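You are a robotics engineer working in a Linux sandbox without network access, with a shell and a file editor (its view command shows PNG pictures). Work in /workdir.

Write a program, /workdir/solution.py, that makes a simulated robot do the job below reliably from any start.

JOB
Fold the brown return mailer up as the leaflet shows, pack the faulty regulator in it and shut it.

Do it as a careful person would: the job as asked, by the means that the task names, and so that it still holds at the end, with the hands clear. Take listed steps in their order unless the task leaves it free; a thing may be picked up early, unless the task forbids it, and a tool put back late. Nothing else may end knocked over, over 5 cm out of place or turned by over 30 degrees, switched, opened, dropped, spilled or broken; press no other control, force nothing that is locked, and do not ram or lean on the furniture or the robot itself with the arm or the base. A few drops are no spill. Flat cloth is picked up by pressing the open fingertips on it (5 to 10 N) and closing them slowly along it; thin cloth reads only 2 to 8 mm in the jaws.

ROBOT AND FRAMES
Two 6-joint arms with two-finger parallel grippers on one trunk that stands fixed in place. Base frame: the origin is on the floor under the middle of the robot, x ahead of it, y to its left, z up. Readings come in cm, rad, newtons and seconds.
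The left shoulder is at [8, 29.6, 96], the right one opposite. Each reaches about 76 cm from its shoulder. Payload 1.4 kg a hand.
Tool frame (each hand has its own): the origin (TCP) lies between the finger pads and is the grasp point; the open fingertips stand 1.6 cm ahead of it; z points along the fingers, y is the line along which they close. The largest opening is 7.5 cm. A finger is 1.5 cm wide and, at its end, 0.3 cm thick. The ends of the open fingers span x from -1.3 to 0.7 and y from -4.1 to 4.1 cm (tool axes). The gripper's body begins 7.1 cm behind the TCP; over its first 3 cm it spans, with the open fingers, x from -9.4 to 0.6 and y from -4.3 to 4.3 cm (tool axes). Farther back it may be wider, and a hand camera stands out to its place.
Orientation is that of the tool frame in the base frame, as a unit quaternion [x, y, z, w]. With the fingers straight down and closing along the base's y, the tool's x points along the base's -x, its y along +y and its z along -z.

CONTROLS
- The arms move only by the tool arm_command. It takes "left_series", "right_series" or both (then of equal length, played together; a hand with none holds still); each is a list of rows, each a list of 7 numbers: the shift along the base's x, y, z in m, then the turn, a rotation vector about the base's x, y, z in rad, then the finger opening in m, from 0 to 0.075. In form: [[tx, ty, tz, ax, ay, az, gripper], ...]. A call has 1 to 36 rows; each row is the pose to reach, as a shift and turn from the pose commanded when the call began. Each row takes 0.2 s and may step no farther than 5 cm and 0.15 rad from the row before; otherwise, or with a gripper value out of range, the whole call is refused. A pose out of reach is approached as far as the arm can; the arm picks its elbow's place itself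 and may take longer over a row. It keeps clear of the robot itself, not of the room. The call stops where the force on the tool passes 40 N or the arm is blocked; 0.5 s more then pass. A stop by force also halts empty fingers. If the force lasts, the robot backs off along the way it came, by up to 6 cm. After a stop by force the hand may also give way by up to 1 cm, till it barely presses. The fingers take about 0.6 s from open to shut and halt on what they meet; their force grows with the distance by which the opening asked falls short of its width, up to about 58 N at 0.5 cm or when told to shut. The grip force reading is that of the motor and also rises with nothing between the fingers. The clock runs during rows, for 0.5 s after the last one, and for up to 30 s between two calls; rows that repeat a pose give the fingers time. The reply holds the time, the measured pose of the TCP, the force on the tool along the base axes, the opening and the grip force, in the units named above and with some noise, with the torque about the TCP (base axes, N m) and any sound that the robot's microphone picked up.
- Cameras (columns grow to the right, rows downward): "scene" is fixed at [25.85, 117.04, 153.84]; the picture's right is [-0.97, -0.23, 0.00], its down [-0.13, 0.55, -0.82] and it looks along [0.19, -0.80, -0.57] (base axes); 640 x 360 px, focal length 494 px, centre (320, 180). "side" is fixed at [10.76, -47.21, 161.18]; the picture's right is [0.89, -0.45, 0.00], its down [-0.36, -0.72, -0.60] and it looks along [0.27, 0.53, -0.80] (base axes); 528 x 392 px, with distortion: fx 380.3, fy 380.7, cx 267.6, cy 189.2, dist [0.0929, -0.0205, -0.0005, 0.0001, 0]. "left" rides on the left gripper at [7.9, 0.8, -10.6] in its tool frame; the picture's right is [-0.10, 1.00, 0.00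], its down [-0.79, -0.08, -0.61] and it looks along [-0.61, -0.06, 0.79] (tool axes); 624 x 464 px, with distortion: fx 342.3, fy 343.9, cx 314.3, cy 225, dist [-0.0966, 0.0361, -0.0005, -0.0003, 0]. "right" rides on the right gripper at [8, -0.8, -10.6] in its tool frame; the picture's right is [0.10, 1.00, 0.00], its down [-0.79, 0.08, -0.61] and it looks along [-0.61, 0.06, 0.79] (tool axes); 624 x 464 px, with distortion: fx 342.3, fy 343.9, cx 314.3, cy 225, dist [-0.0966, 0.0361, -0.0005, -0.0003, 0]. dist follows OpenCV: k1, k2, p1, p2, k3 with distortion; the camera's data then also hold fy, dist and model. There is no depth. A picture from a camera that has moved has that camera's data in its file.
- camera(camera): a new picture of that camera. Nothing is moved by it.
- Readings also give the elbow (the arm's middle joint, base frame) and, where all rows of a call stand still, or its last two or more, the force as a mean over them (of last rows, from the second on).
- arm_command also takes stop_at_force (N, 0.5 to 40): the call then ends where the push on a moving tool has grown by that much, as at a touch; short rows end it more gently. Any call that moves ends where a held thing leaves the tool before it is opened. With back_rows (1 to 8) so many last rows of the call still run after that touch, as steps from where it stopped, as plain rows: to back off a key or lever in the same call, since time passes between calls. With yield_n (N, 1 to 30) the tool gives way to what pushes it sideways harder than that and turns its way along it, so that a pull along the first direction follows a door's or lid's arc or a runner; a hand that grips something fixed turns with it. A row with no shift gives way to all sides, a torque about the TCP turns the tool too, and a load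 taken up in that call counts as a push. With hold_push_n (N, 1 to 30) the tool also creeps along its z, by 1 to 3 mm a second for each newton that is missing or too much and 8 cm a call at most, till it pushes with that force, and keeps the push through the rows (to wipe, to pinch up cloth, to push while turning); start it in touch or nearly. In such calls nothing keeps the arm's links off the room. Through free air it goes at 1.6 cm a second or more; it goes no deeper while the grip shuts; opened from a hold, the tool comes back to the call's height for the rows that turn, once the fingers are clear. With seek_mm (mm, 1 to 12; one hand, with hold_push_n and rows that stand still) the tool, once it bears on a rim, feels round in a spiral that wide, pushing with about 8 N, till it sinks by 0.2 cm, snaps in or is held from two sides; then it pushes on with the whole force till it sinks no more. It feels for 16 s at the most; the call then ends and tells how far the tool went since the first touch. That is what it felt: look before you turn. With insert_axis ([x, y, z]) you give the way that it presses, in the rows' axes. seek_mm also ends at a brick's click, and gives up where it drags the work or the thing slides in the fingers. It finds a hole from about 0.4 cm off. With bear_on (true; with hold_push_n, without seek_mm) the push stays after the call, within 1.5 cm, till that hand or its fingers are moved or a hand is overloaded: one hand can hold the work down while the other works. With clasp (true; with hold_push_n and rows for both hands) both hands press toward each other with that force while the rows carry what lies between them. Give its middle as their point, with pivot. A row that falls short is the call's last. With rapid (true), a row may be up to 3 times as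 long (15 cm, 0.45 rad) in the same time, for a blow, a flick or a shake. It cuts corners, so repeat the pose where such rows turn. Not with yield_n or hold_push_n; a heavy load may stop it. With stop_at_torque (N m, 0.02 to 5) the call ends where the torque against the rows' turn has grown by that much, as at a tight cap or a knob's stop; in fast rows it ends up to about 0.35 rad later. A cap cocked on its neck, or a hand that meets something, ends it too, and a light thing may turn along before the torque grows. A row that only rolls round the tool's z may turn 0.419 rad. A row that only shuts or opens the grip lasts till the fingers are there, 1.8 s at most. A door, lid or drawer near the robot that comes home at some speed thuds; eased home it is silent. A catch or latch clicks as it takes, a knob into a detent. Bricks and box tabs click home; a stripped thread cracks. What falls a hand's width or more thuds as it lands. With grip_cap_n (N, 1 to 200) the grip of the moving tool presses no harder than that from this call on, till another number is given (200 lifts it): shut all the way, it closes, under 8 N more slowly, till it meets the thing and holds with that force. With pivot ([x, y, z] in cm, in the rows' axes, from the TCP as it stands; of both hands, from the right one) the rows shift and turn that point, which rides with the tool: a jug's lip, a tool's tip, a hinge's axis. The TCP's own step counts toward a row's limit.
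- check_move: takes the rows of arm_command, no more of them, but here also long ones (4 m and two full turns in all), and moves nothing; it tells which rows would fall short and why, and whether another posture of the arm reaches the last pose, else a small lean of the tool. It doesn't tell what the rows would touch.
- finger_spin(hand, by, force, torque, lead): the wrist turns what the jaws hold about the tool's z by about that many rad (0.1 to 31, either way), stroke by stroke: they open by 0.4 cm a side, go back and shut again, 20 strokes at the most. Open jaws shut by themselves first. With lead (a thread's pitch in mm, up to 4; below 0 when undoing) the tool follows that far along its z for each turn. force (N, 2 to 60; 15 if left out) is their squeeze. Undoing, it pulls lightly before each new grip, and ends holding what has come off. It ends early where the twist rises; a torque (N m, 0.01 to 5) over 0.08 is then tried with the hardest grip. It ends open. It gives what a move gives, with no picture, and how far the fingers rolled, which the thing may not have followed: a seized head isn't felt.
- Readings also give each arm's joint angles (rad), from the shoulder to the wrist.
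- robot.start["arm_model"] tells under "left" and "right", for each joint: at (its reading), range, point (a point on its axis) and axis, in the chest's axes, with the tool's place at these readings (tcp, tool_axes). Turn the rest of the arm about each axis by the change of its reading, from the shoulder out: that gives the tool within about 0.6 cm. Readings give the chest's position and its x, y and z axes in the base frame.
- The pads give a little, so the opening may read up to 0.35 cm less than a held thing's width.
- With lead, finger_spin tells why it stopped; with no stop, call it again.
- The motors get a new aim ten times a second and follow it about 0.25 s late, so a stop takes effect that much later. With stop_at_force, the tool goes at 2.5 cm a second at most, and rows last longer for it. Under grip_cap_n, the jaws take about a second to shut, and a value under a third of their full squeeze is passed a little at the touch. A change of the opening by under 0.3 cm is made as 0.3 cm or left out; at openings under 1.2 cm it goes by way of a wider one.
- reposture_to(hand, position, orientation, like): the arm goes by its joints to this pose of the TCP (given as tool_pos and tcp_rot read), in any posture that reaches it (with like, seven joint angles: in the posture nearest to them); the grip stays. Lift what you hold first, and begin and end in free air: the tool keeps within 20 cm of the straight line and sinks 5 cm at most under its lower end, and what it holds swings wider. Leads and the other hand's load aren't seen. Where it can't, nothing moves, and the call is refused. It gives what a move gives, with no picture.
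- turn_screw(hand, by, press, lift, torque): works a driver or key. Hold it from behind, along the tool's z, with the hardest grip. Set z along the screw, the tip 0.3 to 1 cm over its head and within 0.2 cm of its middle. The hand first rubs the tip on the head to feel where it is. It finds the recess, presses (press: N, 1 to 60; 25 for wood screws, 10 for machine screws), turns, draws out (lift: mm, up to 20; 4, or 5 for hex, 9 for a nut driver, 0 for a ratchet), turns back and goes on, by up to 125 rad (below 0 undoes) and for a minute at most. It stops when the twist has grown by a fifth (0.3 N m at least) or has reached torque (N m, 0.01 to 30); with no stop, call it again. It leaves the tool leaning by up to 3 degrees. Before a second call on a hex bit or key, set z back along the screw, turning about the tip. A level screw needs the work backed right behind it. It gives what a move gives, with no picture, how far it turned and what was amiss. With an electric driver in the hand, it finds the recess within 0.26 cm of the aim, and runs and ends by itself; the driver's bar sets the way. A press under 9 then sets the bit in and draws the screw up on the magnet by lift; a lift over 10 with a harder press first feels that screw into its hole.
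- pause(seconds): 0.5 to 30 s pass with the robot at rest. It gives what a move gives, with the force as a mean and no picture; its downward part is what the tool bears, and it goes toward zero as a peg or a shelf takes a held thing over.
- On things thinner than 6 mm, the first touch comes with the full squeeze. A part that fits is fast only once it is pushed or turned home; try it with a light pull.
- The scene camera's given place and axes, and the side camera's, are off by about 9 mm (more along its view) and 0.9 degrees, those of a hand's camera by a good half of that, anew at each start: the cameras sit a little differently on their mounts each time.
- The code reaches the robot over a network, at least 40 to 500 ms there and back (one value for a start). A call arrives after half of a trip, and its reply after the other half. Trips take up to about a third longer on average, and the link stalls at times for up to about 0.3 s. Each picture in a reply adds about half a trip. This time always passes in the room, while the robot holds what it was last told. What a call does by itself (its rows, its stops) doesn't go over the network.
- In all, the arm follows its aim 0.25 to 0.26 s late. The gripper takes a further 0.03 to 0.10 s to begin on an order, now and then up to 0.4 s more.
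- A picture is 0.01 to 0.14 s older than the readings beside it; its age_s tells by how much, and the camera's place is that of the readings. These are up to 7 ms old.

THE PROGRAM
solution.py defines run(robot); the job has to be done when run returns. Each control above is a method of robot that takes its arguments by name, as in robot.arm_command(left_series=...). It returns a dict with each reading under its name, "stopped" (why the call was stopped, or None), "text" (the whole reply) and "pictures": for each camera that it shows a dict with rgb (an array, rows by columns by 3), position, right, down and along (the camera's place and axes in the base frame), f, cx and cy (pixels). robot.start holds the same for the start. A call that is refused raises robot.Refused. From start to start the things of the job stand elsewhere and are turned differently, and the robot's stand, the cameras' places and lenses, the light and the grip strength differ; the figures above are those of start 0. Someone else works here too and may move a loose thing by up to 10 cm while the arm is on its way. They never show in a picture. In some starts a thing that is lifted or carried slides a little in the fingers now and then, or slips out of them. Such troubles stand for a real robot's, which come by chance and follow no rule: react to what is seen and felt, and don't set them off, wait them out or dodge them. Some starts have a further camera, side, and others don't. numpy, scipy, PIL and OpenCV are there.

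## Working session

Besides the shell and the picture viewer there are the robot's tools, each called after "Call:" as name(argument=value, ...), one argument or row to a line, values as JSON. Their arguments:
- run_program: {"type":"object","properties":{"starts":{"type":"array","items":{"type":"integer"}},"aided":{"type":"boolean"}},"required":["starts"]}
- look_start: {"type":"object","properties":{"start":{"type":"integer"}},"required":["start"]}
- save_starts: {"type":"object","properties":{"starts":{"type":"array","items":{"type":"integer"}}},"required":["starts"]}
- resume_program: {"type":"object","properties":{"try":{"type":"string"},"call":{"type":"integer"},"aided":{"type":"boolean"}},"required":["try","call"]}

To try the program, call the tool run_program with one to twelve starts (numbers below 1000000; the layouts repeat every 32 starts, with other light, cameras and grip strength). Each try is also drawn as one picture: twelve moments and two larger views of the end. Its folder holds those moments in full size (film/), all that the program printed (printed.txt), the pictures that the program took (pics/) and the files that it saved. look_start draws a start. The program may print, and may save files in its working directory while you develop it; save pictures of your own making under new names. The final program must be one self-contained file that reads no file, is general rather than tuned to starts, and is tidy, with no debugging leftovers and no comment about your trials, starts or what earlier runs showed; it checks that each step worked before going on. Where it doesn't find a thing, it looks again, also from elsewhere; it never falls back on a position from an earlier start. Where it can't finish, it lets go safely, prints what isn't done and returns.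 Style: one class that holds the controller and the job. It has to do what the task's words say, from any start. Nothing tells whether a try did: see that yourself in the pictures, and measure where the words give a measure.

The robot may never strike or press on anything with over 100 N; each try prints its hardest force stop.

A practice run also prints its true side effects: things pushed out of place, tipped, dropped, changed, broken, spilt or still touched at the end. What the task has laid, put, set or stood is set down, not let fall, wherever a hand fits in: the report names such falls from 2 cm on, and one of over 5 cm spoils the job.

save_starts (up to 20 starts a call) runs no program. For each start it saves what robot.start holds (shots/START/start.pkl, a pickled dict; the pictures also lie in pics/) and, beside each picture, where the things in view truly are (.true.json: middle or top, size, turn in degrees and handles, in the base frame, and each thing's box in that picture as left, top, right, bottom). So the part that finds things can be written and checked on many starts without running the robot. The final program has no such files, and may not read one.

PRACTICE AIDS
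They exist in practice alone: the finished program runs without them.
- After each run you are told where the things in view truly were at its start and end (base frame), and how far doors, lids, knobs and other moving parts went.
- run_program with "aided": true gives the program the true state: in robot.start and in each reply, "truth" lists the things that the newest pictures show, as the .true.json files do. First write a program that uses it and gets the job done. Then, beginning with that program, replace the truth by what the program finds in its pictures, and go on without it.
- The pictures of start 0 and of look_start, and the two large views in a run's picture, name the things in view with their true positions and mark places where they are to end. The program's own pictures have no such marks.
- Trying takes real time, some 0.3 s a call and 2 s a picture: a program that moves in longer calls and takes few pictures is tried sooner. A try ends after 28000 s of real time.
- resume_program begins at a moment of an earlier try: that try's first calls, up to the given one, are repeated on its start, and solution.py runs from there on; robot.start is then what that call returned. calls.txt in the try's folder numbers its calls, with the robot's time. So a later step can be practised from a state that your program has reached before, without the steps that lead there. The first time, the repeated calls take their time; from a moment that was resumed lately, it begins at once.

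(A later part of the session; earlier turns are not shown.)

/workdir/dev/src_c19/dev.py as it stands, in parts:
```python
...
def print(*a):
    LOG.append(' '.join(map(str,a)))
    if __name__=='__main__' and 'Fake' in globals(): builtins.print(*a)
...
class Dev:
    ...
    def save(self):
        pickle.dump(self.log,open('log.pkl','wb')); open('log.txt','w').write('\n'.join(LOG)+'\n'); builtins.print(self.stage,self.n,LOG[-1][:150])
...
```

View /tmp/m.png

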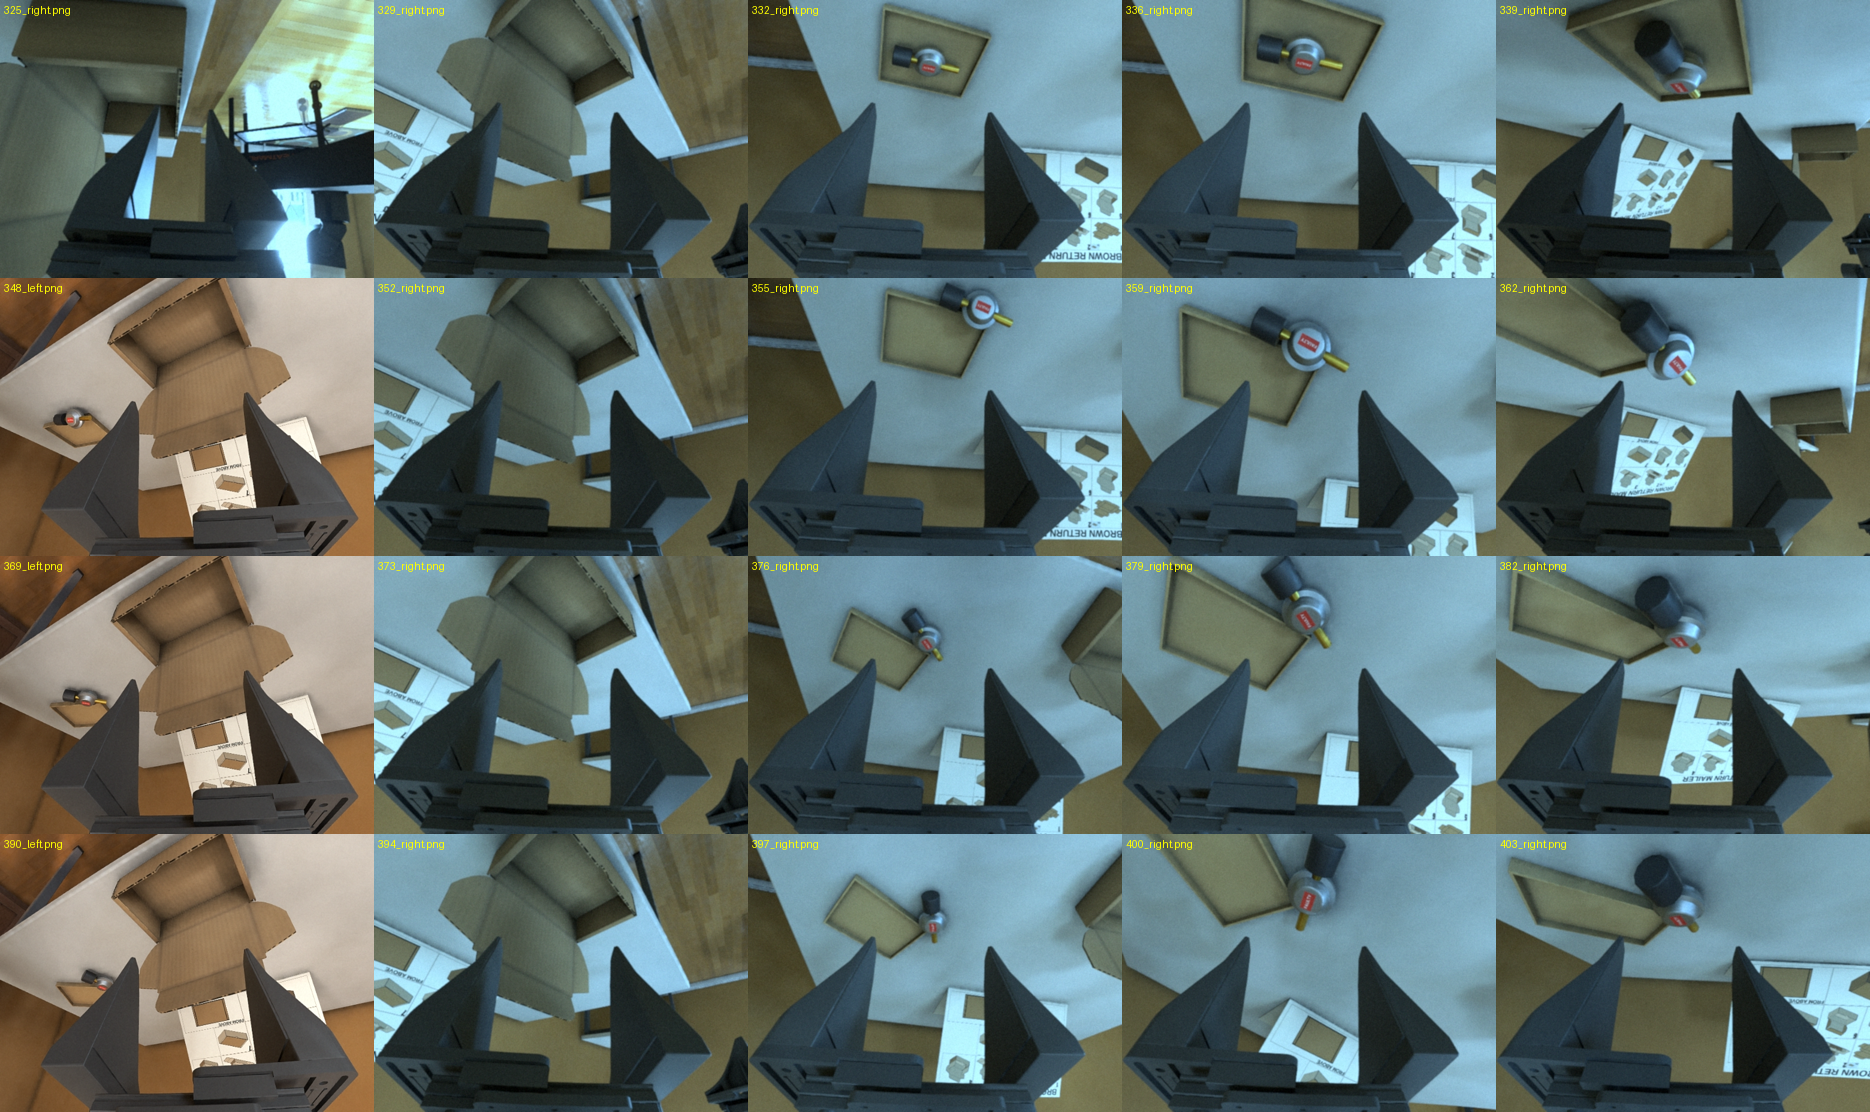

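```bash
cd /workdir && grep -n "def find_label" -A48 src/see.py; grep -n "LABEL_HEIGHT\|CARRY_HEIGHT\|^ATTEMPTS\|^TIP\b" src/*.py; cat dev/probe.py
```

```text
375:    def find_label(self, pic):
376-        """The regulator's middle and the way of its axis, by the red label on its top; None if that doesn't show."""
377-        red, green, blue = np.moveaxis(np.log(cv2.GaussianBlur(pic['rgb'].astype(np.float32), (0, 0), 1) + 6), -1, 0)
378-        mask = cv2.morphologyEx((red + blue - 2 * green > 0.25).astype(np.uint8), cv2.MORPH_CLOSE, np.ones((5, 5), np.uint8))
379-        _, labels, stats, _ = cv2.connectedComponentsWithStats(mask)
380-        view = self.view(pic)[0]
381-        for i in 1 + np.argsort(-stats[1:, 4])[:8]:
382-            rays = rays_of(pic, view, np.argwhere(labels == i)[:, ::-1])
383-            spots = view[1][:2] + rays[:, :2] * (LABEL_HEIGHT - view[1][2]) / np.minimum(rays[:, 2:], -1e-3)
384-            middle, (variances, axes) = spots.mean(0), np.linalg.eigh(np.cov(spots.T, bias=True))
385-            width, length = np.sqrt(12 * np.maximum(variances, 0))
386-            self.label = width, length  # DEV
387-            if self.edge < middle[0] < self.edge + 48 and abs(middle[1]) < 55 and 0.7 < width < 2 and 1.5 < length < 3.2:
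388-                return np.r_[middle, np.arctan2(axes[1, 1], axes[0, 1])]
389-        return None
src/arm.py:5:TIP = np.array([0.3, 0, 1.6])
src/job.py:3:ATTEMPTS = 4
src/job.py:10:CARRY_HEIGHT = 9
src/job.py:195:                    found = self.find_label(self.look_from_afar(hand, vec(*found[:2], LABEL_HEIGHT), 22, pitch=-8))
src/job.py:697:            poses = [take, backed_off(take, 8), *self.placed([put, shifted(put, 0, -1, CARRY_HEIGHT)])]
src/job.py:707:        (x, y, _), over = self.regulator_in_mailer(), shifted(put, 0, -1, CARRY_HEIGHT)
src/job.py:711:            lift, across = CARRY_HEIGHT, [over]
src/see.py:4:LABEL_HEIGHT = TABLE + 3.1
src/see.py:383:            spots = view[1][:2] + rays[:, :2] * (LABEL_HEIGHT - view[1][2]) / np.minimum(rays[:, 2:], -1e-3)
def run(robot):
    print('\n'.join(l for l in robot.start['text'].splitlines() if not any(k in l for k in ('chest', 'allow', 'elbow'))))
    for cam in ('scene', 'left', 'right'):
        r = robot.camera(camera=cam)
        if cam == 'scene':
            for t in r.get('truth', []):
                if t['name'] in ('brown return mailer', 'brown return mailer lid', 'brown return mailer tuck flap'):
                    print(t['name'][13:], t['centre'], t.get('yaw'), t.get('now'))
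```

```bash
cd /workdir && cat > dev/probe2.py <<'E'
def run(robot):
    print('\n'.join(l for l in robot.start['text'].splitlines() if l.startswith(('right_tool', 'right_tcp', 'right_width', 'right_grip', 'right_contact', 'stopp'))))
    for cam in ('scene', 'side', 'right'):
        try:
            r = robot.camera(camera=cam)
        except robot.Refused:
            continue
        for t in r.get('truth', []):
            if 'regulator' in t['name']:
                print(cam, {k: v for k, v in t.items() if k != 'box'})
E
cp dev/probe2.py solution.py; cat dev/b.py | head -60; sed -n 1,60p src/dev.py
```

```text
"""b.py exp.py [RUN CALL]: build solution.py from src + experiment, optionally with the state of an earlier try"""
import sys,pickle,glob
d=pickle.load(open('/workdir/shots/0/start.pkl','rb'))
src='MODEL=%r\n'%d['arm_model']
if len(sys.argv)>2:
    r=sorted(glob.glob('/workdir/runs/%s*'%sys.argv[2]))[-1]
    e=[e for e in pickle.load(open(r+'/log.pkl','rb')) if e['n']==int(sys.argv[3])][0]
    src+='RESUME=%r\n'%e['state']; print(r,e['kind'],e['r']['clock'])
if len(sys.argv)>4: src+='STAGE=%s\n'%sys.argv[4]
if len(sys.argv)>5: src+='LAST=%s\n'%sys.argv[5]
src+=''.join(open('/workdir/src/'+f).read()+'\n' for f in ['geo.py','arm.py','see.py','job.py','dev.py'])+open('/workdir/dev/'+sys.argv[1]).read()
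compile(src,'s','exec'); open('/workdir/solution.py','w').write(src)
import pickle,builtins
LOG=[]
def print(*a):
    LOG.append(' '.join(map(str,a)))
    if __name__=='__main__' and 'Fake' in globals(): builtins.print(*a)
np.set_printoptions(precision=2, suppress=True, linewidth=170)
TRUE={'front wall':'front','back wall':'back','lid':'lid','tuck flap':'tuck'}
for _w,_s in (('left','L'),('right','R')):
    TRUE.update({_w+' outer wall':'outer'+_s,_w+' wall top':'top'+_s,_w+' inner wall':'inner'+_s,_w+' lid wing':'wing'+_s,_w+' front ear':'frontear'+_s,_w+' back ear':'backear'+_s})
def true_state(truth):
    ang={TRUE[t['name'][20:]]:t['now'] for t in truth or [] if 'now' in t and t['name'][20:] in TRUE}
    m=[t for t in truth or [] if t['name']=='brown return mailer']; pose=None
    if m:
        pose=np.r_[m[0]['centre'],m[0]['yaw'],m[0]['tilt']]
        if m[0]['tilt']==0:
            ys=[]
            for t in truth:
                k=TRUE.get(t['name'][20:])
                if k in('outerL','outerR','front','back') or (k in('topL','topR','innerL','innerR','lid','tuck')):
                    a=AXIS[PANEL[k]]; ys.append(wrap(deg(np.arctan2(t['axis'][1],t['axis'][0])-np.arctan2(a[1],a[0]))-pose[3]))
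            if ys: pose[3]+=np.clip(np.median(ys),-.5,.5)
    return pose,ang
class Dev:
    n=0; stage=0; last={}; truth=None; seen=(0,0,0,0); found=None; surprise=0; PEEK=True
    def start_dev(self):
        self.log=[]
        if 'RESUME' in globals():
            self.__dict__.update(pickle.loads(RESUME)); self.stage_count=0; self.truth=[]; self.stage=globals().get('STAGE',self.stage)
    def state(self): return pickle.dumps({k:v for k,v in self.__dict__.items() if k not in('log','robot','reply','arm','truth','troubles')})
    def note(self,control,args):
        self.n+=1; r=self.reply; kw={}
        if control=='camera':
            self.truth=r.get('truth'); kw=dict(cam=args['camera'],tag='',pic=r['pictures'][args['camera']],truth=self.truth)
        else:
            extra=[l for l in r['text'].split('\n') if not l.startswith(('left_','right_','clock','chest')) and 'joints allow' not in l and 'stops so far' not in l]
            if extra: print('  #%d'%self.n,[l[:110] for l in extra])
        import sys; f=sys._getframe(); st=[]
        while f: st.append(f.f_code.co_name); f=f.f_back
        self.log.append(dict(kind='pic' if kw else 'move',n=self.n,state=self.state(),stack=st[2:8],r={k:v for k,v in r.items() if k not in('pictures','arm_model')},**kw))
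    def restate(self):
        if self.log: self.log[-1]['state']=self.state()
    def save(self):
        pickle.dump(self.log,open('log.pkl','wb')); open('log.txt','w').write('\n'.join(LOG)+'\n'); builtins.print(self.stage,self.n,LOG[-1][:150])
    def changes(self,ang):
        ch={k:ang[k] for k in PANEL if k in ang and abs(ang[k]-self.last.get(k,0))>2.5}; self.last=dict(self.last,**ch)
        return ' '.join('%s %.0f'%kv for kv in ch.items())
    def peek(self,cam):
        if not self.PEEK or self.truth is None: return
        self.call('camera',camera=cam); pose,ang=true_state(self.truth); self.log[-1]['tag']='peek'
        print('#%d peek'%self.n,cam[0],'' if pose is None or not pose[4] else 'tilt %d'%pose[4],self.changes(ang),'F',rotv([0,0,-self.x[5]])@self.force(cam),'w',self.reply[cam+'_width']); self.restate()
    def tilt_peek(self):
        if self.truth is None: return
        self.call('camera',camera='scene'); pose,ang=true_state(self.truth); self.log[-1]['tag']='peek'
        print('   tipped',None if pose is None else pose[4],{TRUE[t['name'][20:]]:t['centre'][2] for t in self.truth if 'now' in t and 'inner' in t['name']}); self.restate()
    def trouble(self):
        import traceback,sys
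        print('   at #%d'%self.n,'>'.join(f.name for f in traceback.extract_tb(sys.exc_info()[2])[1:]))
    def compare(self,cam,guesses):
        pose,ang=true_state(self.truth); s=''
        if pose is not None:
```

Call:
resume_program(
  try="165_start200",
  call=314,
  aided=true,
)

```text
start 200: the program ran to its end; ended at 872 s after 3 calls; force stops 0; side effects: rp regulator is still touched; picture: runs/166_start200/film.png
truly, at the start (base frame, cm): brown return mailer middle [53.7, 15.4, 74.1], turned 26.0 degrees; faulty regulator middle [60.4, -29.6, 76.0], turned -99.0 degrees; brown return mailer inside top [53.5, 15.8, 74.3], turned 26.0 degrees; brown return mailer tuck flap middle [43.1, 37.2, 74.1], turned to -0.0 degrees (shut 90.0, open 0.0); brown return mailer left lid wing middle [37.3, 25.9, 74.1], turned to 0.0 degrees (shut 90.0, open 0.0); brown return mailer lid middle [46.5, 30.2, 74.1], turned to -0.0 degrees (shut 90.0, open 0.0); brown return mailer right lid wing middle [55.5, 34.8, 74.1], turned to 0.0 degrees (shut 90.0, open 0.0); brown return mailer left back ear middle [39.8, 17.7, 74.1], turned to 0.0 degrees (shut 90.0, open 0.0); brown return mailer back wall middle [50.1, 22.9, 74.1], turned to -0.0 degrees (shut 90.0, open 0.0)
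truly, at the end (base frame, cm): brown return mailer middle [45.4, 12.4, 74.1], turned -87.0 degrees; faulty regulator middle [54.1, -21.1, 76.4], turned -126.0 degrees; brown return mailer inside top [45.8, 12.4, 74.3], turned -87.0 degrees; regulator tray middle [62.4, -30.3, 74.7], turned -108.0 degrees; brown return mailer right lid wing middle [51.7, 2.6, 85.1], turned to -0.2 degrees (shut 90.0, open 0.0); brown return mailer right back ear middle [49.1, 3.5, 76.7], turned to 89.5 degrees (shut 90.0, open 0.0); brown return mailer right outer wall middle [45.9, 3.0, 76.8], turned to 89.5 degrees (shut 90.0, open 0.0); brown return mailer right wall top middle [45.9, 3.4, 79.4], turned to 92.5 degrees (shut 90.0, open 0.0); brown return mailer right inner wall middle [45.9, 3.8, 76.8], turned to 86.7 degrees (shut 90.0, open 0.0); brown return mailer left lid wing middle [50.7, 22.8, 85.1], turned to 0.1 degrees (shut 90.0, open 0.0); brown return mailer left wall top middle [45.0, 21.4, 79.4], turned to 93.3 degrees (shut 90.0, open 0.0); brown return mailer left front ear middle [41.8, 21.2, 76.7], turned to 89.5 degrees (shut 90.0, open 0.0); brown return mailer back wall middle [51.1, 12.7, 76.8], turned to 90.0 degrees (shut 90.0, open 0.0); brown return mailer left outer wall middle [45.0, 21.7, 76.8], turned to 89.5 degrees (shut 90.0, open 0.0); brown return mailer lid middle [51.2, 12.7, 84.9], turned to -1.2 degrees (shut 90.0, open 0.0); brown return mailer left inner wall middle [45.0, 21.0, 76.8], turned to 85.9 degrees (shut 90.0, open 0.0)
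truly, parts that move: brown return mailer tuck flap turns from 90 (shut) to 0 (open) degrees: -0 at the start, -0 to 20.1 on the way, 19 at the end; brown return mailer left lid wing turns from 90 (shut) to 0 (open) degrees: 0 at the start, 0 to 0.2 on the way, 0.1 at the end; brown return mailer lid turns from 90 (shut) to 0 (open) degrees: -0 at the start, -11.1 to 21.4 on the way, -1.2 at the end; brown return mailer right lid wing turns from 90 (shut) to 0 (open) degrees: 0 at the start, -0.2 to 0.2 on the way, -0.2 at the end; brown return mailer left back ear turns from 90 (shut) to 0 (open) degrees: 0 at the start, -56 to 152.6 on the way, 89.5 at the end; brown return mailer back wall turns from 90 (shut) to 0 (open) degrees: -0 at the start, -0.1 to 153.9 on the way, 90 at the end; brown return mailer left outer wall turns from 90 (shut) to 0 (open) degrees: -0 at the start, -0.1 to 90.4 on the way, 89.5 at the end; brown return mailer left wall top turns from 90 (shut) to 0 (open) degrees: -0 at the start, -0 to 98.6 on the way, 93.3 at the end
right_tool_pos: [52.45, -23.16, 77.86]
right_tcp_rot: [-0.376, 0.837, 0.141, 0.371]
right_contact_force: [-3.1, 0.7, 3.6]
right_width: 2.94
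right_grip_force: 57.9
scene {'name': 'faulty regulator', 'centre': [54.1, -21.2, 76.4], 'size': [10.8, 5.2, 3.2], 'yaw': -126.0, 'tilt': 67, 'foot_top_z': [72.6, 80.3]}
scene {'name': 'regulator tray', 'centre': [62.4, -30.3, 74.7], 'size': [16.0, 13.0, 1.4], 'yaw': -108.0, 'tilt': 0, 'foot_top_z': [74.0, 75.4]}
side {'name': 'faulty regulator', 'centre': [54.1, -21.1, 76.4], 'size': [10.8, 5.2, 3.2], 'yaw': -126.0, 'tilt': 67, 'foot_top_z': [72.6, 80.3]}
side {'name': 'regulator tray', 'centre': [62.4, -30.3, 74.7], 'size': [16.0, 13.0, 1.4], 'yaw': -108.0, 'tilt': 0, 'foot_top_z': [74.0, 75.4]}
right {'name': 'faulty regulator', 'centre': [54.1, -21.1, 76.4], 'size': [10.8, 5.2, 3.2], 'yaw': -126.0, 'tilt': 67, 'foot_top_z': [72.6, 80.3]}
right {'name': 'regulator tray', 'centre': [62.4, -30.3, 74.7], 'size': [16.0, 13.0, 1.4], 'yaw': -108.0, 'tilt': 0, 'foot_top_z': [74.0, 75.4]}
```

```bash
cd /workdir && cat dev/quiet.py dev/full.py dev/one.py dev/last4.py; sed -n 60,120p src/dev.py; python3 dev/b.py quiet.py
```

```text
Dev.PEEK=False
def run(robot):
    c=X(robot)
    try: c.do_job()
    except SystemExit: pass
    finally: c.save()
def run(robot):
    c=X(robot)
    try: c.do_job()
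    except SystemExit: pass
    finally: c.save()
ATTEMPTS=1
def run(robot):
    c=X(robot)
    try: c.do_job()
    except SystemExit: pass
    finally: c.save()
Dev.PEEK=False
LAST=4
def run(robot):
    c=X(robot)
    try: c.do_job()
    except SystemExit: pass
    finally: c.save()
        if pose is not None:
            s='err(%.1f %.1f %.1f)%s '%(self.x[0]-pose[0],self.x[1]-pose[1],wrap(deg(self.x[5])-pose[3]),' t%d'%pose[4] if pose[4] else '')
        s+=self.changes(ang)+' | '+' '.join('%s%s=%.0f'%(k,'' if abs(self.angle(k)-ang.get(k,self.angle(k)))<6 else '!(%.0f)'%ang[k],self.angle(k)) for k in list(PANEL)[1:] if k in guesses or abs(self.angle(k)-ang.get(k,self.angle(k)))>6)
        print('#%d'%self.n,cam[0],'(%.1f %.1f %.0f)'%(*self.x[:2],deg(self.x[5])),s,'%d/%d %d%%%d s%.0f'%(*(self.seen+(0,0))[:4],self.surprise),'' if self.found is None else 'f%.2f'%self.found[1]); self.found=None; self.restate()
    def compare_regulator(self):
        t=[t for t in self.truth or [] if 'faulty' in t['name'] and 'centre' in t]
        print('#%d reg'%self.n,self.regulator*(1,1,57.3),np.array(self.label),t and (t[0]['centre'],t[0]['yaw'],t[0]['tilt'])); self.restate()
    def inB(self,p): return rotv([0,0,-self.x[5]])@(p-np.r_[self.x[:2],TABLE])
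    def achieve(self,task,work,done=None,**creases):
        self.stage_count=getattr(self,'stage_count',0)+1
        if self.stage_count<self.stage: return
        if self.stage_count>globals().get('LAST',99): raise SystemExit
        self.stage=self.stage_count
        Job.achieve(self,task,work,done,**creases)
class X(Dev,Job,Arm,See):
    def __init__(self,robot):
        self.start_arms(robot); self.start_estimate(); self.start_dev()
```

Call:
run_program(
  starts=[200],
  aided=true,
)

```text
start 200: the program ran to its end; ended at 1151 s after 395 calls; force stops 0; side effects: none; picture: runs/167_start200/film.png
truly, at the start (base frame, cm): brown return mailer middle [53.7, 15.4, 74.1], turned 26.0 degrees; faulty regulator middle [60.4, -29.6, 76.0], turned -99.0 degrees; brown return mailer inside top [53.5, 15.8, 74.3], turned 26.0 degrees; brown return mailer tuck flap middle [43.1, 37.2, 74.1], turned to -0.0 degrees (shut 90.0, open 0.0); brown return mailer left lid wing middle [37.3, 25.9, 74.1], turned to 0.0 degrees (shut 90.0, open 0.0); brown return mailer lid middle [46.5, 30.2, 74.1], turned to -0.0 degrees (shut 90.0, open 0.0); brown return mailer right lid wing middle [55.5, 34.8, 74.1], turned to 0.0 degrees (shut 90.0, open 0.0); brown return mailer left back ear middle [39.8, 17.7, 74.1], turned to 0.0 degrees (shut 90.0, open 0.0); brown return mailer back wall middle [50.1, 22.9, 74.1], turned to -0.0 degrees (shut 90.0, open 0.0)
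truly, at the end (base frame, cm): brown return mailer middle [46.4, 11.0, 74.1], turned -92.0 degrees; faulty regulator middle [46.9, 10.5, 75.9], turned -93.0 degrees; brown return mailer inside top [46.8, 11.0, 74.3], turned -92.0 degrees; brown return mailer left front ear middle [43.5, 20.1, 76.7], turned to 89.5 degrees (shut 90.0, open 0.0); brown return mailer left wall top middle [46.7, 20.0, 79.4], turned to 93.1 degrees (shut 90.0, open 0.0); brown return mailer left outer wall middle [46.7, 20.3, 76.8], turned to 89.5 degrees (shut 90.0, open 0.0); brown return mailer left inner wall middle [46.7, 19.6, 76.8], turned to 86.1 degrees (shut 90.0, open 0.0); brown return mailer left lid wing middle [46.6, 19.0, 77.3], turned to 94.5 degrees (shut 90.0, open 0.0); regulator tray middle [60.4, -29.2, 74.7], turned -99.0 degrees; brown return mailer left back ear middle [49.8, 19.9, 76.6], turned to 89.5 degrees (shut 90.0, open 0.0); brown return mailer front wall middle [40.7, 11.1, 76.8], turned to 89.1 degrees (shut 90.0, open 0.0); brown return mailer tuck flap middle [41.0, 11.1, 76.7], turned to 88.5 degrees (shut 90.0, open 0.0); brown return mailer lid middle [46.4, 11.0, 79.2], turned to 91.0 degrees (shut 90.0, open 0.0)
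truly, parts that move: brown return mailer tuck flap turns from 90 (shut) to 0 (open) degrees: -0 at the start, -0 to 124.2 on the way, 88.5 at the end; brown return mailer left lid wing turns from 90 (shut) to 0 (open) degrees: 0 at the start, 0 to 158.3 on the way, 94.5 at the end; brown return mailer lid turns from 90 (shut) to 0 (open) degrees: -0 at the start, -12.1 to 91.1 on the way, 91 at the end; brown return mailer right lid wing turns from 90 (shut) to 0 (open) degrees: 0 at the start, -0.1 to 156.8 on the way, 93.4 at the end; brown return mailer left back ear turns from 90 (shut) to 0 (open) degrees: 0 at the start, -55.8 to 155.4 on the way, 89.5 at the end; brown return mailer back wall turns from 90 (shut) to 0 (open) degrees: -0 at the start, -0 to 153.8 on the way, 91.3 at the end; brown return mailer left outer wall turns from 90 (shut) to 0 (open) degrees: -0 at the start, -0.2 to 90.5 on the way, 89.5 at the end; brown return mailer left wall top turns from 90 (shut) to 0 (open) degrees: -0 at the start, -0 to 99 on the way, 93.1 at the end
20 395 The regulator is packed and the mailer is shut.
```

```bash
cd /workdir && cp dev/final_164.py solution.py; W=170 bash dev/l.sh 167_start200 14 15; grep -n "def move" -A46 src/arm.py; grep -n "def look_from_afar" -A22 src/*.py; sed -n 205,256p src/job.py
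```

```text
== 14 packing the regulator 272
#276 r (47.8 9.9 -90) err(0.3 -1.0 -2.1) topL 94 innerL 86 | front=90 921/8 84%177 s1 
#280 r (48.1 9.9 -90) err(0.6 -1.0 -2.0)  |  811/26 83%362 s8 f0.62
#286 reg [ 59.53 -30.85  80.5 ] [1.23 1.98] ([60.4, -29.6, 76.0], -99.0, 0)
   label [ 59.7  -30.69   1.34] [ 59.53 -30.85   1.4 ]
   plan right None tilt 4 margin 0.85 gap -0.3 7 9
   grip 5.08
#300 reg [47.8  10.17 87.34] [1.22 1.98] ([47.4, 10.7, 75.9], -90.0, 0)
#303 r (47.5 9.9 -90) err(0.7 -1.2 -1.7)  |  773/25 82%356 s10 f0.64
== 15 folding the crease "tuck" 303
#307 l (47.2 10.3 -90) err(0.4 -0.8 -2.1)  |  758/28 90%179 s7 
   pinch 0.24
#312 r (47.5 10.1 -90) err(0.6 -0.9 -1.7)  |  690/43 78%269 s5 f0.49
#315 r (47.4 10.2 -90) err(0.5 -0.8 -2.1)  |  0/0 68%41 s1 
   pinch 0.21
#324 r (47.6 10.5 -90) err(0.7 -0.5 -1.9)  | lid=1 tuck=70 440/20 86%214 s4 f0.42
237:    def move(self, hand, *way, **options):
238-        self.go({hand: way}, **options)
239-
240-    def insist(self, hand, pose, most=1.5):
241-        """Make up for what the soft joints give under load, by no more than so far."""
242-        begin = self.aim[hand][0]
243-        for _ in range(3):
244-            p, R = self.tool(hand)
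245-            miss = pose.place - p - R @ pose.point
246-            if np.linalg.norm(miss) < 0.15:
247-                return
248-            shift = self.aim[hand][0] + miss - begin
249-            self.move(hand, (begin + shift * min(1, most / np.linalg.norm(shift)), None, None))
250-
251-    def travel(self, hand, target, **options):
252-        """Go to the target round whatever is in the way. After a stop, the commanded pose is named anew there."""
253-        p, R, opening = target
254-        opening = self.opening[hand] if opening is None else opening
255-        stations, way = self.route(hand, self.inverse(hand, p, R)[0] + self.x[OFFSET[hand]], max(opening, self.opening[hand])), []
256-        for a, b in zip(stations, stations[1:]):
257-            fine = [self.forward(hand, q)[:2] for q in np.linspace(a, b, 12)]
258-            need = max(max(np.linalg.norm(u[0] - v[0]) / 4, np.linalg.norm(logr(u[1] @ v[1].T)) / 0.125) for u, v in zip(fine, fine[1:]))
259-            way += [(*self.forward(hand, q)[:2], None) for q in np.linspace(a, b, int(11 * need) + 2)[1:]]
260-        way = [(p1, R1, None if i < 2 else opening) for i, (p1, R1, _) in enumerate(way[:-1])] + [(p, R, opening)]
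261-        self.move(hand, *way, step=4.5, turn=0.14, **options)
262-        if hand in self.adrift:
263-            self.call('reposture_to', hand=hand, position=p.tolist(), orientation=Rotation.from_matrix(R).as_quat().tolist(),
264-                      like=self.reply[hand + '_joint angles'])
265-            self.adrift.remove(hand)
266-            self.restate()  # DEV
src/see.py:351:    def look_from_afar(self, hand, target, distance=34, swing=0, pitch=8, roll=0):
src/see.py-352-        """Point a hand's camera at a place, as nearly from this side and distance as the arm can."""
src/see.py-353-        out = target[:2] - self.arm[hand]['point'][0, :2]
src/see.py-354-        changes = lattice([0, -20, 20, -40, 40], np.arange(0, 50, 7), [0, -15, 15], [0, -5, 5, 10])
src/see.py-355-        views = changes[np.argsort(np.linalg.norm(changes / (2, 1, 1, 0.4), axis=1))] + (swing, pitch, roll, distance)
src/see.py-356-        R = np.array([down(deg(np.arctan2(out[1], out[0])) + view[0], *view[1:3]) for view in views])
src/see.py-357-        p = target - R @ CAMERA - views[:, 3:] * (R @ SIGHT)
src/see.py-358-        q, margin = self.inverse(hand, p, R)
src/see.py-359-        usable = np.flatnonzero((margin > 0.2) & (self.clearance(hand, q, 7.5) > 3))
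src/see.py-360-        if not len(usable):
src/see.py-361-            raise Hitch('no place to look from')
src/see.py-362-        self.travel(hand, (*self.aim_for(hand, p[usable[0]], R[usable[0]], np.zeros(3), np.zeros(3)), 7.5))
src/see.py-363-        return self.picture(hand)
src/see.py-364-
src/see.py-365-    def note_table_edge(self, pic):
src/see.py-366-        """Count for each x of EDGE_PLACES along how much of it the picture shows table ahead and something else behind."""
src/see.py-367-        spots = lattice(EDGE_PLACES, np.arange(-36, 56), [TABLE]).reshape(len(EDGE_PLACES), -1, 3)
src/see.py-368-        table = np.clip((0.25 - pic['brown']) / 0.1, -1, 1) * (1 - pic['hidden'])
src/see.py-369-        ahead, behind = (sample(table, project(pic, self.view(pic)[0], spots + (shift, 0, 0))) for shift in (1, -1))
src/see.py-370-        clear = inland((spots[..., :2] - self.x[:2]) @ rotv(self.x[5] * UP)[:2, :2]) == 0
src/see.py-371-        self.edge_votes += (np.maximum(np.minimum(ahead, -behind), 0) * clear).sum(1)
src/see.py-372-        if self.tray is None and self.edge_votes.max() > 5:
src/see.py-373-            self.edge = EDGE_PLACES[np.convolve(self.edge_votes, [1, 2, 3, 2, 1], 'same').argmax()]
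    def overview(self, hand, target=(0, 2, 5), **guesses):
        found = self.update(self.look_from_afar(hand, self.at(*target), 32), guesses, 6, 16)
        self.compare(hand, guesses)  # DEV
        if not found:
            raise Hitch('the mailer is not as expected')

    def take_stock(self, *names):
        """Find how these creases stand, whatever has become of them."""
        hand, middle = WORKER.get(names[0][-1], 'left'), CORNERS[PANEL[names[0]]].mean(0) * (1, 1, 0)
        pic = self.look_from_afar(hand, self.at(*self.on_panel(names[0], middle)), 32)
        self.update(pic, {}, 6, 16)
        guesses = self.likeliest(pic, names)
        found = self.update(pic, guesses, 6, 16)
        self.compare(hand, guesses)  # DEV
        if not found:
            raise Hitch('the mailer is not as expected')

    # ---- common moves

    def approach(self, hand, make, moving=None, pinch=False, **options):
        """Go to the first of the poses and look, again if the mailer has moved; give the commands for the rest."""
        for _ in range(3):
            stand = self.x[STAND]
            self.travel(hand, self.plan(hand, self.placed(make()), moving, pinch)[0], **options)
            self.look(hand)
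            if self.off(stand) < 1.5:
                return self.plan(hand, self.placed(make()), moving, pinch)[1:]
            self.loosen(STAND, vec(1.5, 1.5, rad(4)))
        raise Hitch('the mailer keeps moving')

    def park(self, hand):
        place, heading = (vec(30, 48, 96), 30) if hand == 'left' else (vec(30, -42, 97), -15)
        if np.linalg.norm(self.read(hand)[0] - place) > 4:
            self.travel(hand, (place, down(heading, 15), None))

    def lift_off(self, hand, by=7):
        """Take a pressing hand off the card, opening it so that nothing clings to the fingertips."""
        (p, R), opening = self.read(hand), max(self.opening[hand], 2)
        self.move(hand, (p + 0.3 * UP, R, None), *[(p + 1.6 * UP, R, opening)] * 3, (p + 1.6 * UP - by * R[:, 2], R, opening), step=1.5)

    def release(self, hand):
        """Open the fingers a little and draw them back, if they are at the work."""
        (p, R), width = self.read(hand), self.reply[hand + '_width']
        if self.clearance(hand, self.joints(hand)[None], width)[0] < 2:
            opening = min(max(width + 1.5, 3.2), 7.5)
            self.move(hand, (p, R, None), *[(p, R, opening)] * 3, (p - 8 * R[:, 2], R, opening), step=2, grip_cap_n=200)
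        if hand == self.holder:
            self.holder = None
            self.look(hand, front=90 if any(map(self.locked, SIDE)) else 62)

    # ---- where the work is done
```

```bash
cd /workdir && python3 - <<'E'
from PIL import Image, ImageDraw
d='/workdir/runs/165_start200/pics/'
c=[('336',(200,20,420,180)),('339',(200,20,420,180)),('359',(180,20,400,180)),('362',(160,20,380,180)),('379',(180,0,400,160)),('382',(170,10,390,170)),('400',(200,0,420,160)),('403',(180,10,400,170))]
im=Image.new('RGB',(440*4,320*2))
for i,(n,b) in enumerate(c):
    p=Image.open(d+n+'_right.png').convert('RGB').crop(b).resize((440,320),Image.LANCZOS); ImageDraw.Draw(p).text((4,4),n,fill='yellow')
    im.paste(p,(i//2*440,i%2*320))
im.save('/tmp/m.png')
E
```

```text
(no output)
```

View /tmp/m.png

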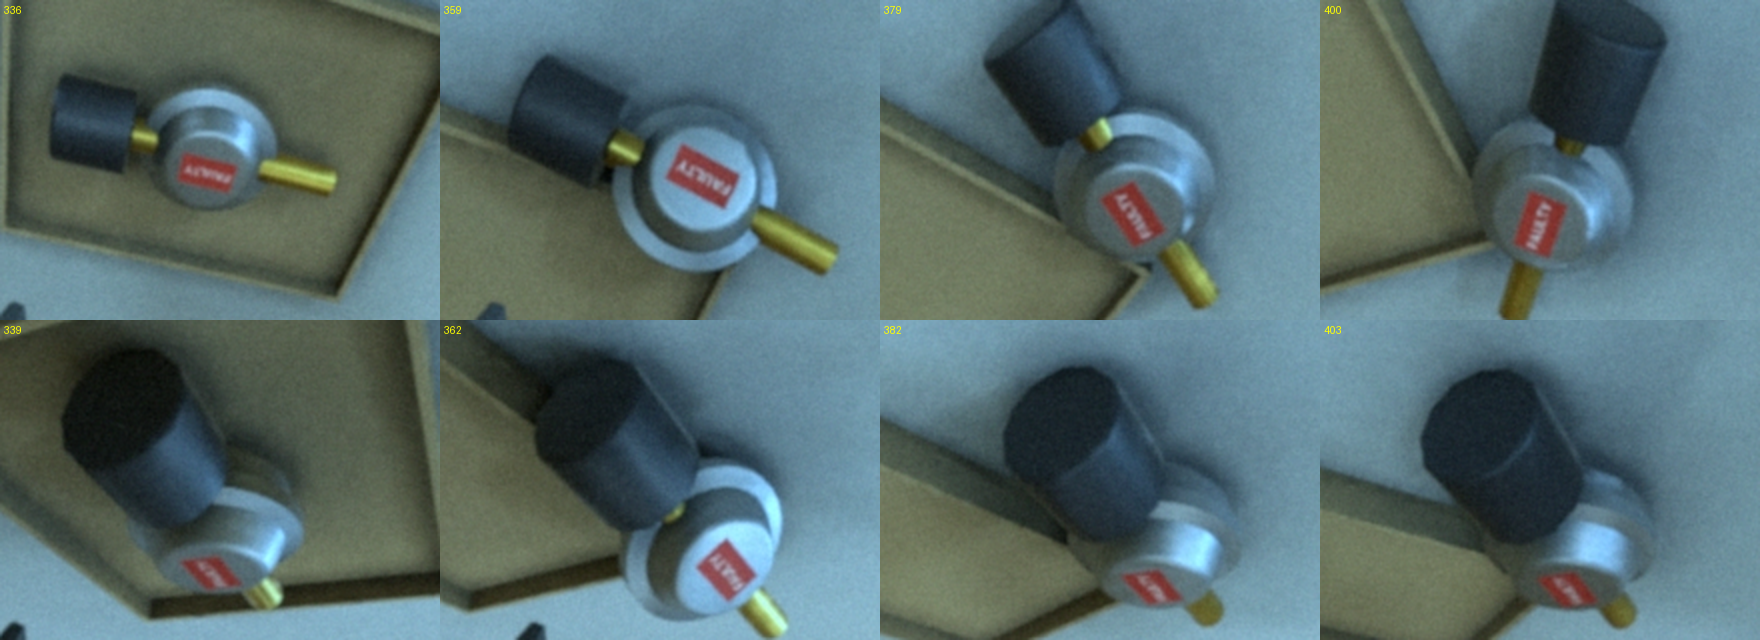

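```bash
cd /workdir && grep -n "self.tray\|'tray'" src/*.py; grep -n "^def sample" -A8 src/*.py; grep -n "^def project" -A10 src/*.py; grep -n "^def down" -A6 src/*.py; grep -n "    def plan" -A42 src/arm.py; grep -n "    def picture" -A22 src/see.py; sed -n 140,156p src/job.py; grep -l "Fake" dev/*.py | head -20; sed -n 1,14p src/job.py
```

```text
src/job.py:151:        self.tray = self.regulator
src/job.py:152:        corners = stood(self.tray, TRAY_HALF * lattice([-1, 1], [-1, 1]))
src/job.py:153:        self.obstacles['tray'] = vec(*corners.min(0), TABLE), vec(*corners.max(0), TABLE + 1.4)
src/job.py:260:        beyond = np.abs((places - self.tray[:2]) @ rotv(self.tray[2] * UP)[:2, :2]) - TRAY_HALF
src/see.py:47:        self.tray, self.regulator, self.fixed = None, None, []
src/see.py:81:        return bare if self.tray is None else bare & (np.linalg.norm(spot - self.tray[:2], axis=1) > 12)
src/see.py:372:        if self.tray is None and self.edge_votes.max() > 5:
src/see.py:12:def sample(image, pixels):
src/see.py-13-    """The image at these pixels (rows by columns by 2), 0 outside it."""
src/see.py-14-    return cv2.remap(image, *np.moveaxis(pixels.astype(np.float32), -1, 0), cv2.INTER_LINEAR)
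src/see.py-15-
src/see.py-16-
src/see.py-17-def find_fingertip(rgb, pixel, reach=36, zoom=4):
src/see.py-18-    """The topmost point of the dark finger near this pixel, if the ground behind it is bright."""
src/see.py-19-    u, v = np.round(pixel).astype(int)
src/see.py-20-    patch = rgb[v - reach:v + reach + 10, u - reach:u + reach, 0].astype(np.float32)
src/geo.py:178:def project(pic, view, points):
src/geo.py-179-    R, t = view
src/geo.py-180-    local = (points - t) @ R
src/geo.py-181-    z = np.maximum(local[..., 2], 1e-2)
src/geo.py-182-    x, y = local[..., 0] / z, local[..., 1] / z
src/geo.py-183-    if 'dist' in pic:
src/geo.py-184-        k1, k2, p1, p2 = pic['dist'][:4]
src/geo.py-185-        r2 = np.minimum(x * x + y * y, 2)
src/geo.py-186-        f = 1 + k1 * r2 + k2 * r2 * r2
src/geo.py-187-        xy = np.clip(x * y, -2, 2)
src/geo.py-188-        x, y = x * f + 2 * p1 * xy + p2 * r2, y * f + 2 * p2 * xy + p1 * r2
src/geo.py:45:def down(heading=0, pitch=0, roll=0):
src/geo.py-46-    """Fingers down, the hand's camera behind them; pitch tips them ahead, roll to the left."""
src/geo.py-47-    return rotz(heading) @ rotv([rad(roll), 0, 0]) @ rotv([0, -rad(pitch), 0]) @ np.diag([-1., 1, -1])
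src/geo.py-48-
src/geo.py-49-
src/geo.py-50-def build_panels():
src/geo.py-51-    """The blank's panels: name, parent, a point of the crease, the way from it, corners.
99:    def plan(self, hand, poses, moving=None, pinch=False):
100-        """Commands for poses in the base frame, each tilted as little as keeps the arm within reach and clear.
101-
102-        The crease named as moving, and all that it carries, is meant to be touched.
103-        A pinch keeps one tilt in the plane of the pads throughout, and leaves that plane only for want of reach.
104-        """
105-        place, turn, opening, point, push, square = (np.array(column) for column in zip(*poses))
106-        tilts = PINCH_TILTS if pinch else TILTS @ rotv(self.x[5] * UP).T
107-        R = Rotation.from_rotvec(tilts).as_matrix()
108-        R = turn[:, None] @ R if pinch else R @ turn[:, None]
109-        q, margin = self.inverse(hand, place[:, None] - (R @ point[:, None, :, None])[..., 0], R)
110-        gap = self.clearance(hand, q.reshape(-1, 6), opening.max(), FINGER_ENDS, moving).reshape(margin.shape)
111-        askew = deg(np.linalg.norm(R[..., 1] - turn[:, None, :, 1], axis=-1)) * (square | pinch)[:, None]
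112-        cost = deg(np.linalg.norm(tilts, axis=1)) ** 2 / 30 + 1.5 * askew ** 2 + 8 * np.maximum(1 - gap, 0) ** 2
113-        cost += 400 * np.maximum(0.12 - margin, 0) + 5000 * np.maximum(0.035 - margin, 0)
114-        change = deg(tilts[:, None] - tilts) ** 2 @ (0.25, 1000 if pinch else 0.25, 0.25)
115-        for i in range(len(poses) - 1, 0, -1):
116-            cost[i - 1] += (cost[i] + change).min(1)
117-        chosen = [cost[0].argmin()]
118-        for row in cost[1:]:
119-            chosen.append((row + change[chosen[-1]]).argmin())
120-        picked = np.arange(len(poses)), chosen
121-        self.planned = deg(np.linalg.norm(tilts[chosen], axis=1)).max(), margin[picked].min(), gap[picked].min()  # DEV
122-        if self.planned[0] > 13 or self.planned[2] < 0: print('   plan', hand, moving, 'tilt %.0f margin %.2f gap %.1f' % self.planned, gap[picked].argmin(), len(poses))  # DEV
123-        if margin[picked].min() < 0.02:
124-            raise Hitch('out of reach')
125-        return [(*self.aim_for(hand, place[i], R[i, k], point[i], push[i]), opening[i]) for i, k in enumerate(chosen)]
126-
127-    # ---- free paths
128-
129-    def balls(self, hand, postures, opening):
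130-        """Centres (for each posture) and radii of the balls that cover an arm; the fingers come first."""
131-        arm, R, t, links = self.arm[hand], np.eye(3)[None], np.zeros((1, 3)), []
132-        for axis, point, angles in zip(arm['axis'], arm['point'], (postures - arm['at']).T):
133-            turn = Rotation.from_rotvec(np.outer(angles, axis)).as_matrix()
134-            t, R = t + (R @ (point - turn @ point)[..., None])[..., 0], R @ turn
135-            links.append((R, t))
136-        finger = FINGER_BALLS + (0, opening / 2, 0, 0)
137-        tool = np.vstack([np.stack([finger, finger * (1, -1, 1, 1)], 1).reshape(-1, 4), HAND_BALLS])
138-        _, _, elbow, wrist, knuckle, _ = arm['point']
139-        crook = 6 * unit(np.cross(wrist - elbow, arm['axis'][2]))
140-        parts = ((5, arm['tcp'] + tool[:, :3] @ arm['turn'].T, tool[:, 3]),
141-                 (3, np.array([knuckle + 2.5 * arm['axis'][4], (knuckle + wrist) / 2]), [4.4, 4]),
339:    def picture(self, camera):
340-        """A picture is older than the readings beside it, so the arm comes to rest first."""
341-        self.wait(0.6)
342-        self.call('camera', camera=camera)
343-        return self.develop(camera, self.reply['pictures'][camera])
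344-
345-    def look(self, hand, **guesses):
346-        found = self.update(self.picture(hand), guesses)
347-        self.compare(hand, guesses)  # DEV
348-        if not found:
349-            raise Hitch('the mailer is not as expected')
350-
351-    def look_from_afar(self, hand, target, distance=34, swing=0, pitch=8, roll=0):
352-        """Point a hand's camera at a place, as nearly from this side and distance as the arm can."""
353-        out = target[:2] - self.arm[hand]['point'][0, :2]
354-        changes = lattice([0, -20, 20, -40, 40], np.arange(0, 50, 7), [0, -15, 15], [0, -5, 5, 10])
355-        views = changes[np.argsort(np.linalg.norm(changes / (2, 1, 1, 0.4), axis=1))] + (swing, pitch, roll, distance)
356-        R = np.array([down(deg(np.arctan2(out[1], out[0])) + view[0], *view[1:3]) for view in views])
357-        p = target - R @ CAMERA - views[:, 3:] * (R @ SIGHT)
358-        q, margin = self.inverse(hand, p, R)
359-        usable = np.flatnonzero((margin > 0.2) & (self.clearance(hand, q, 7.5) > 3))
360-        if not len(usable):
361-            raise Hitch('no place to look from')
    def survey(self):
        pics = [self.develop(camera, pic) for camera, pic in self.reply['pictures'].items()] if self.attempt == 0 else []
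        if pics:
            stand, _ = max((self.search(pic, vec(46, 15, 0), 20, 180) for pic in pics), key=lambda found: found[1])
            print('  start', stand * (1, 1, 57.3), _)  # DEV
            self.expect(STAND, stand, (4, 4, rad(8)))
            for pic in pics:
                self.note_table_edge(pic)
        self.find_mailer()
        self.calibrate(CALIBRATION_VIEWS[:3])
        self.find_regulator()
        self.tray = self.regulator
        corners = stood(self.tray, TRAY_HALF * lattice([-1, 1], [-1, 1]))
        self.obstacles['tray'] = vec(*corners.min(0), TABLE), vec(*corners.max(0), TABLE + 1.4)
        self.obstacles['back of the table'] = vec(self.edge + CLEAR_DEPTH + 3, -60, TABLE), vec(150, 60, TABLE + 26)
        self.park('right')

dev/base.py
dev/dryall.py
dev/off.py
SIDE = {'L': -1, 'R': 1}
WORKER = {'L': 'left', 'R': 'right'}
ATTEMPTS = 4
# Corners of the two shut fingertips.
BLADE = np.array([(-1.5, -0.45, 0.3), (-1.5, 0.45, 0.3), (0.6, -0.45, 0.3), (0.6, 0.45, 0.3), (0.6, 0, 1.6), (-0.8, 0, 1.6)])
OUTLINE = RIM_POINT[~RIM_FOLD][::3, :2]
STAND_SCALE = np.array([1, 1, 15.])
TRAY_HALF, CLEAR_DEPTH = np.array([8, 6.5]), 41
# Carried so high, the regulator clears the wall even if it hangs low in the fingers.
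CARRY_HEIGHT = 9
# Swing, pitch, roll and distance of the views that tell how an arm misreads itself.
CALIBRATION_VIEWS = ((0, 10, 0, 36), (35, 15, 15, 26), (-35, 20, -20, 24), (0, 35, 0, 24))
SEARCH_PLACES = ((48, -20), (48, 0), (48, 24), (56, -34), (38, -34), (48, 42), (60, 10))
```

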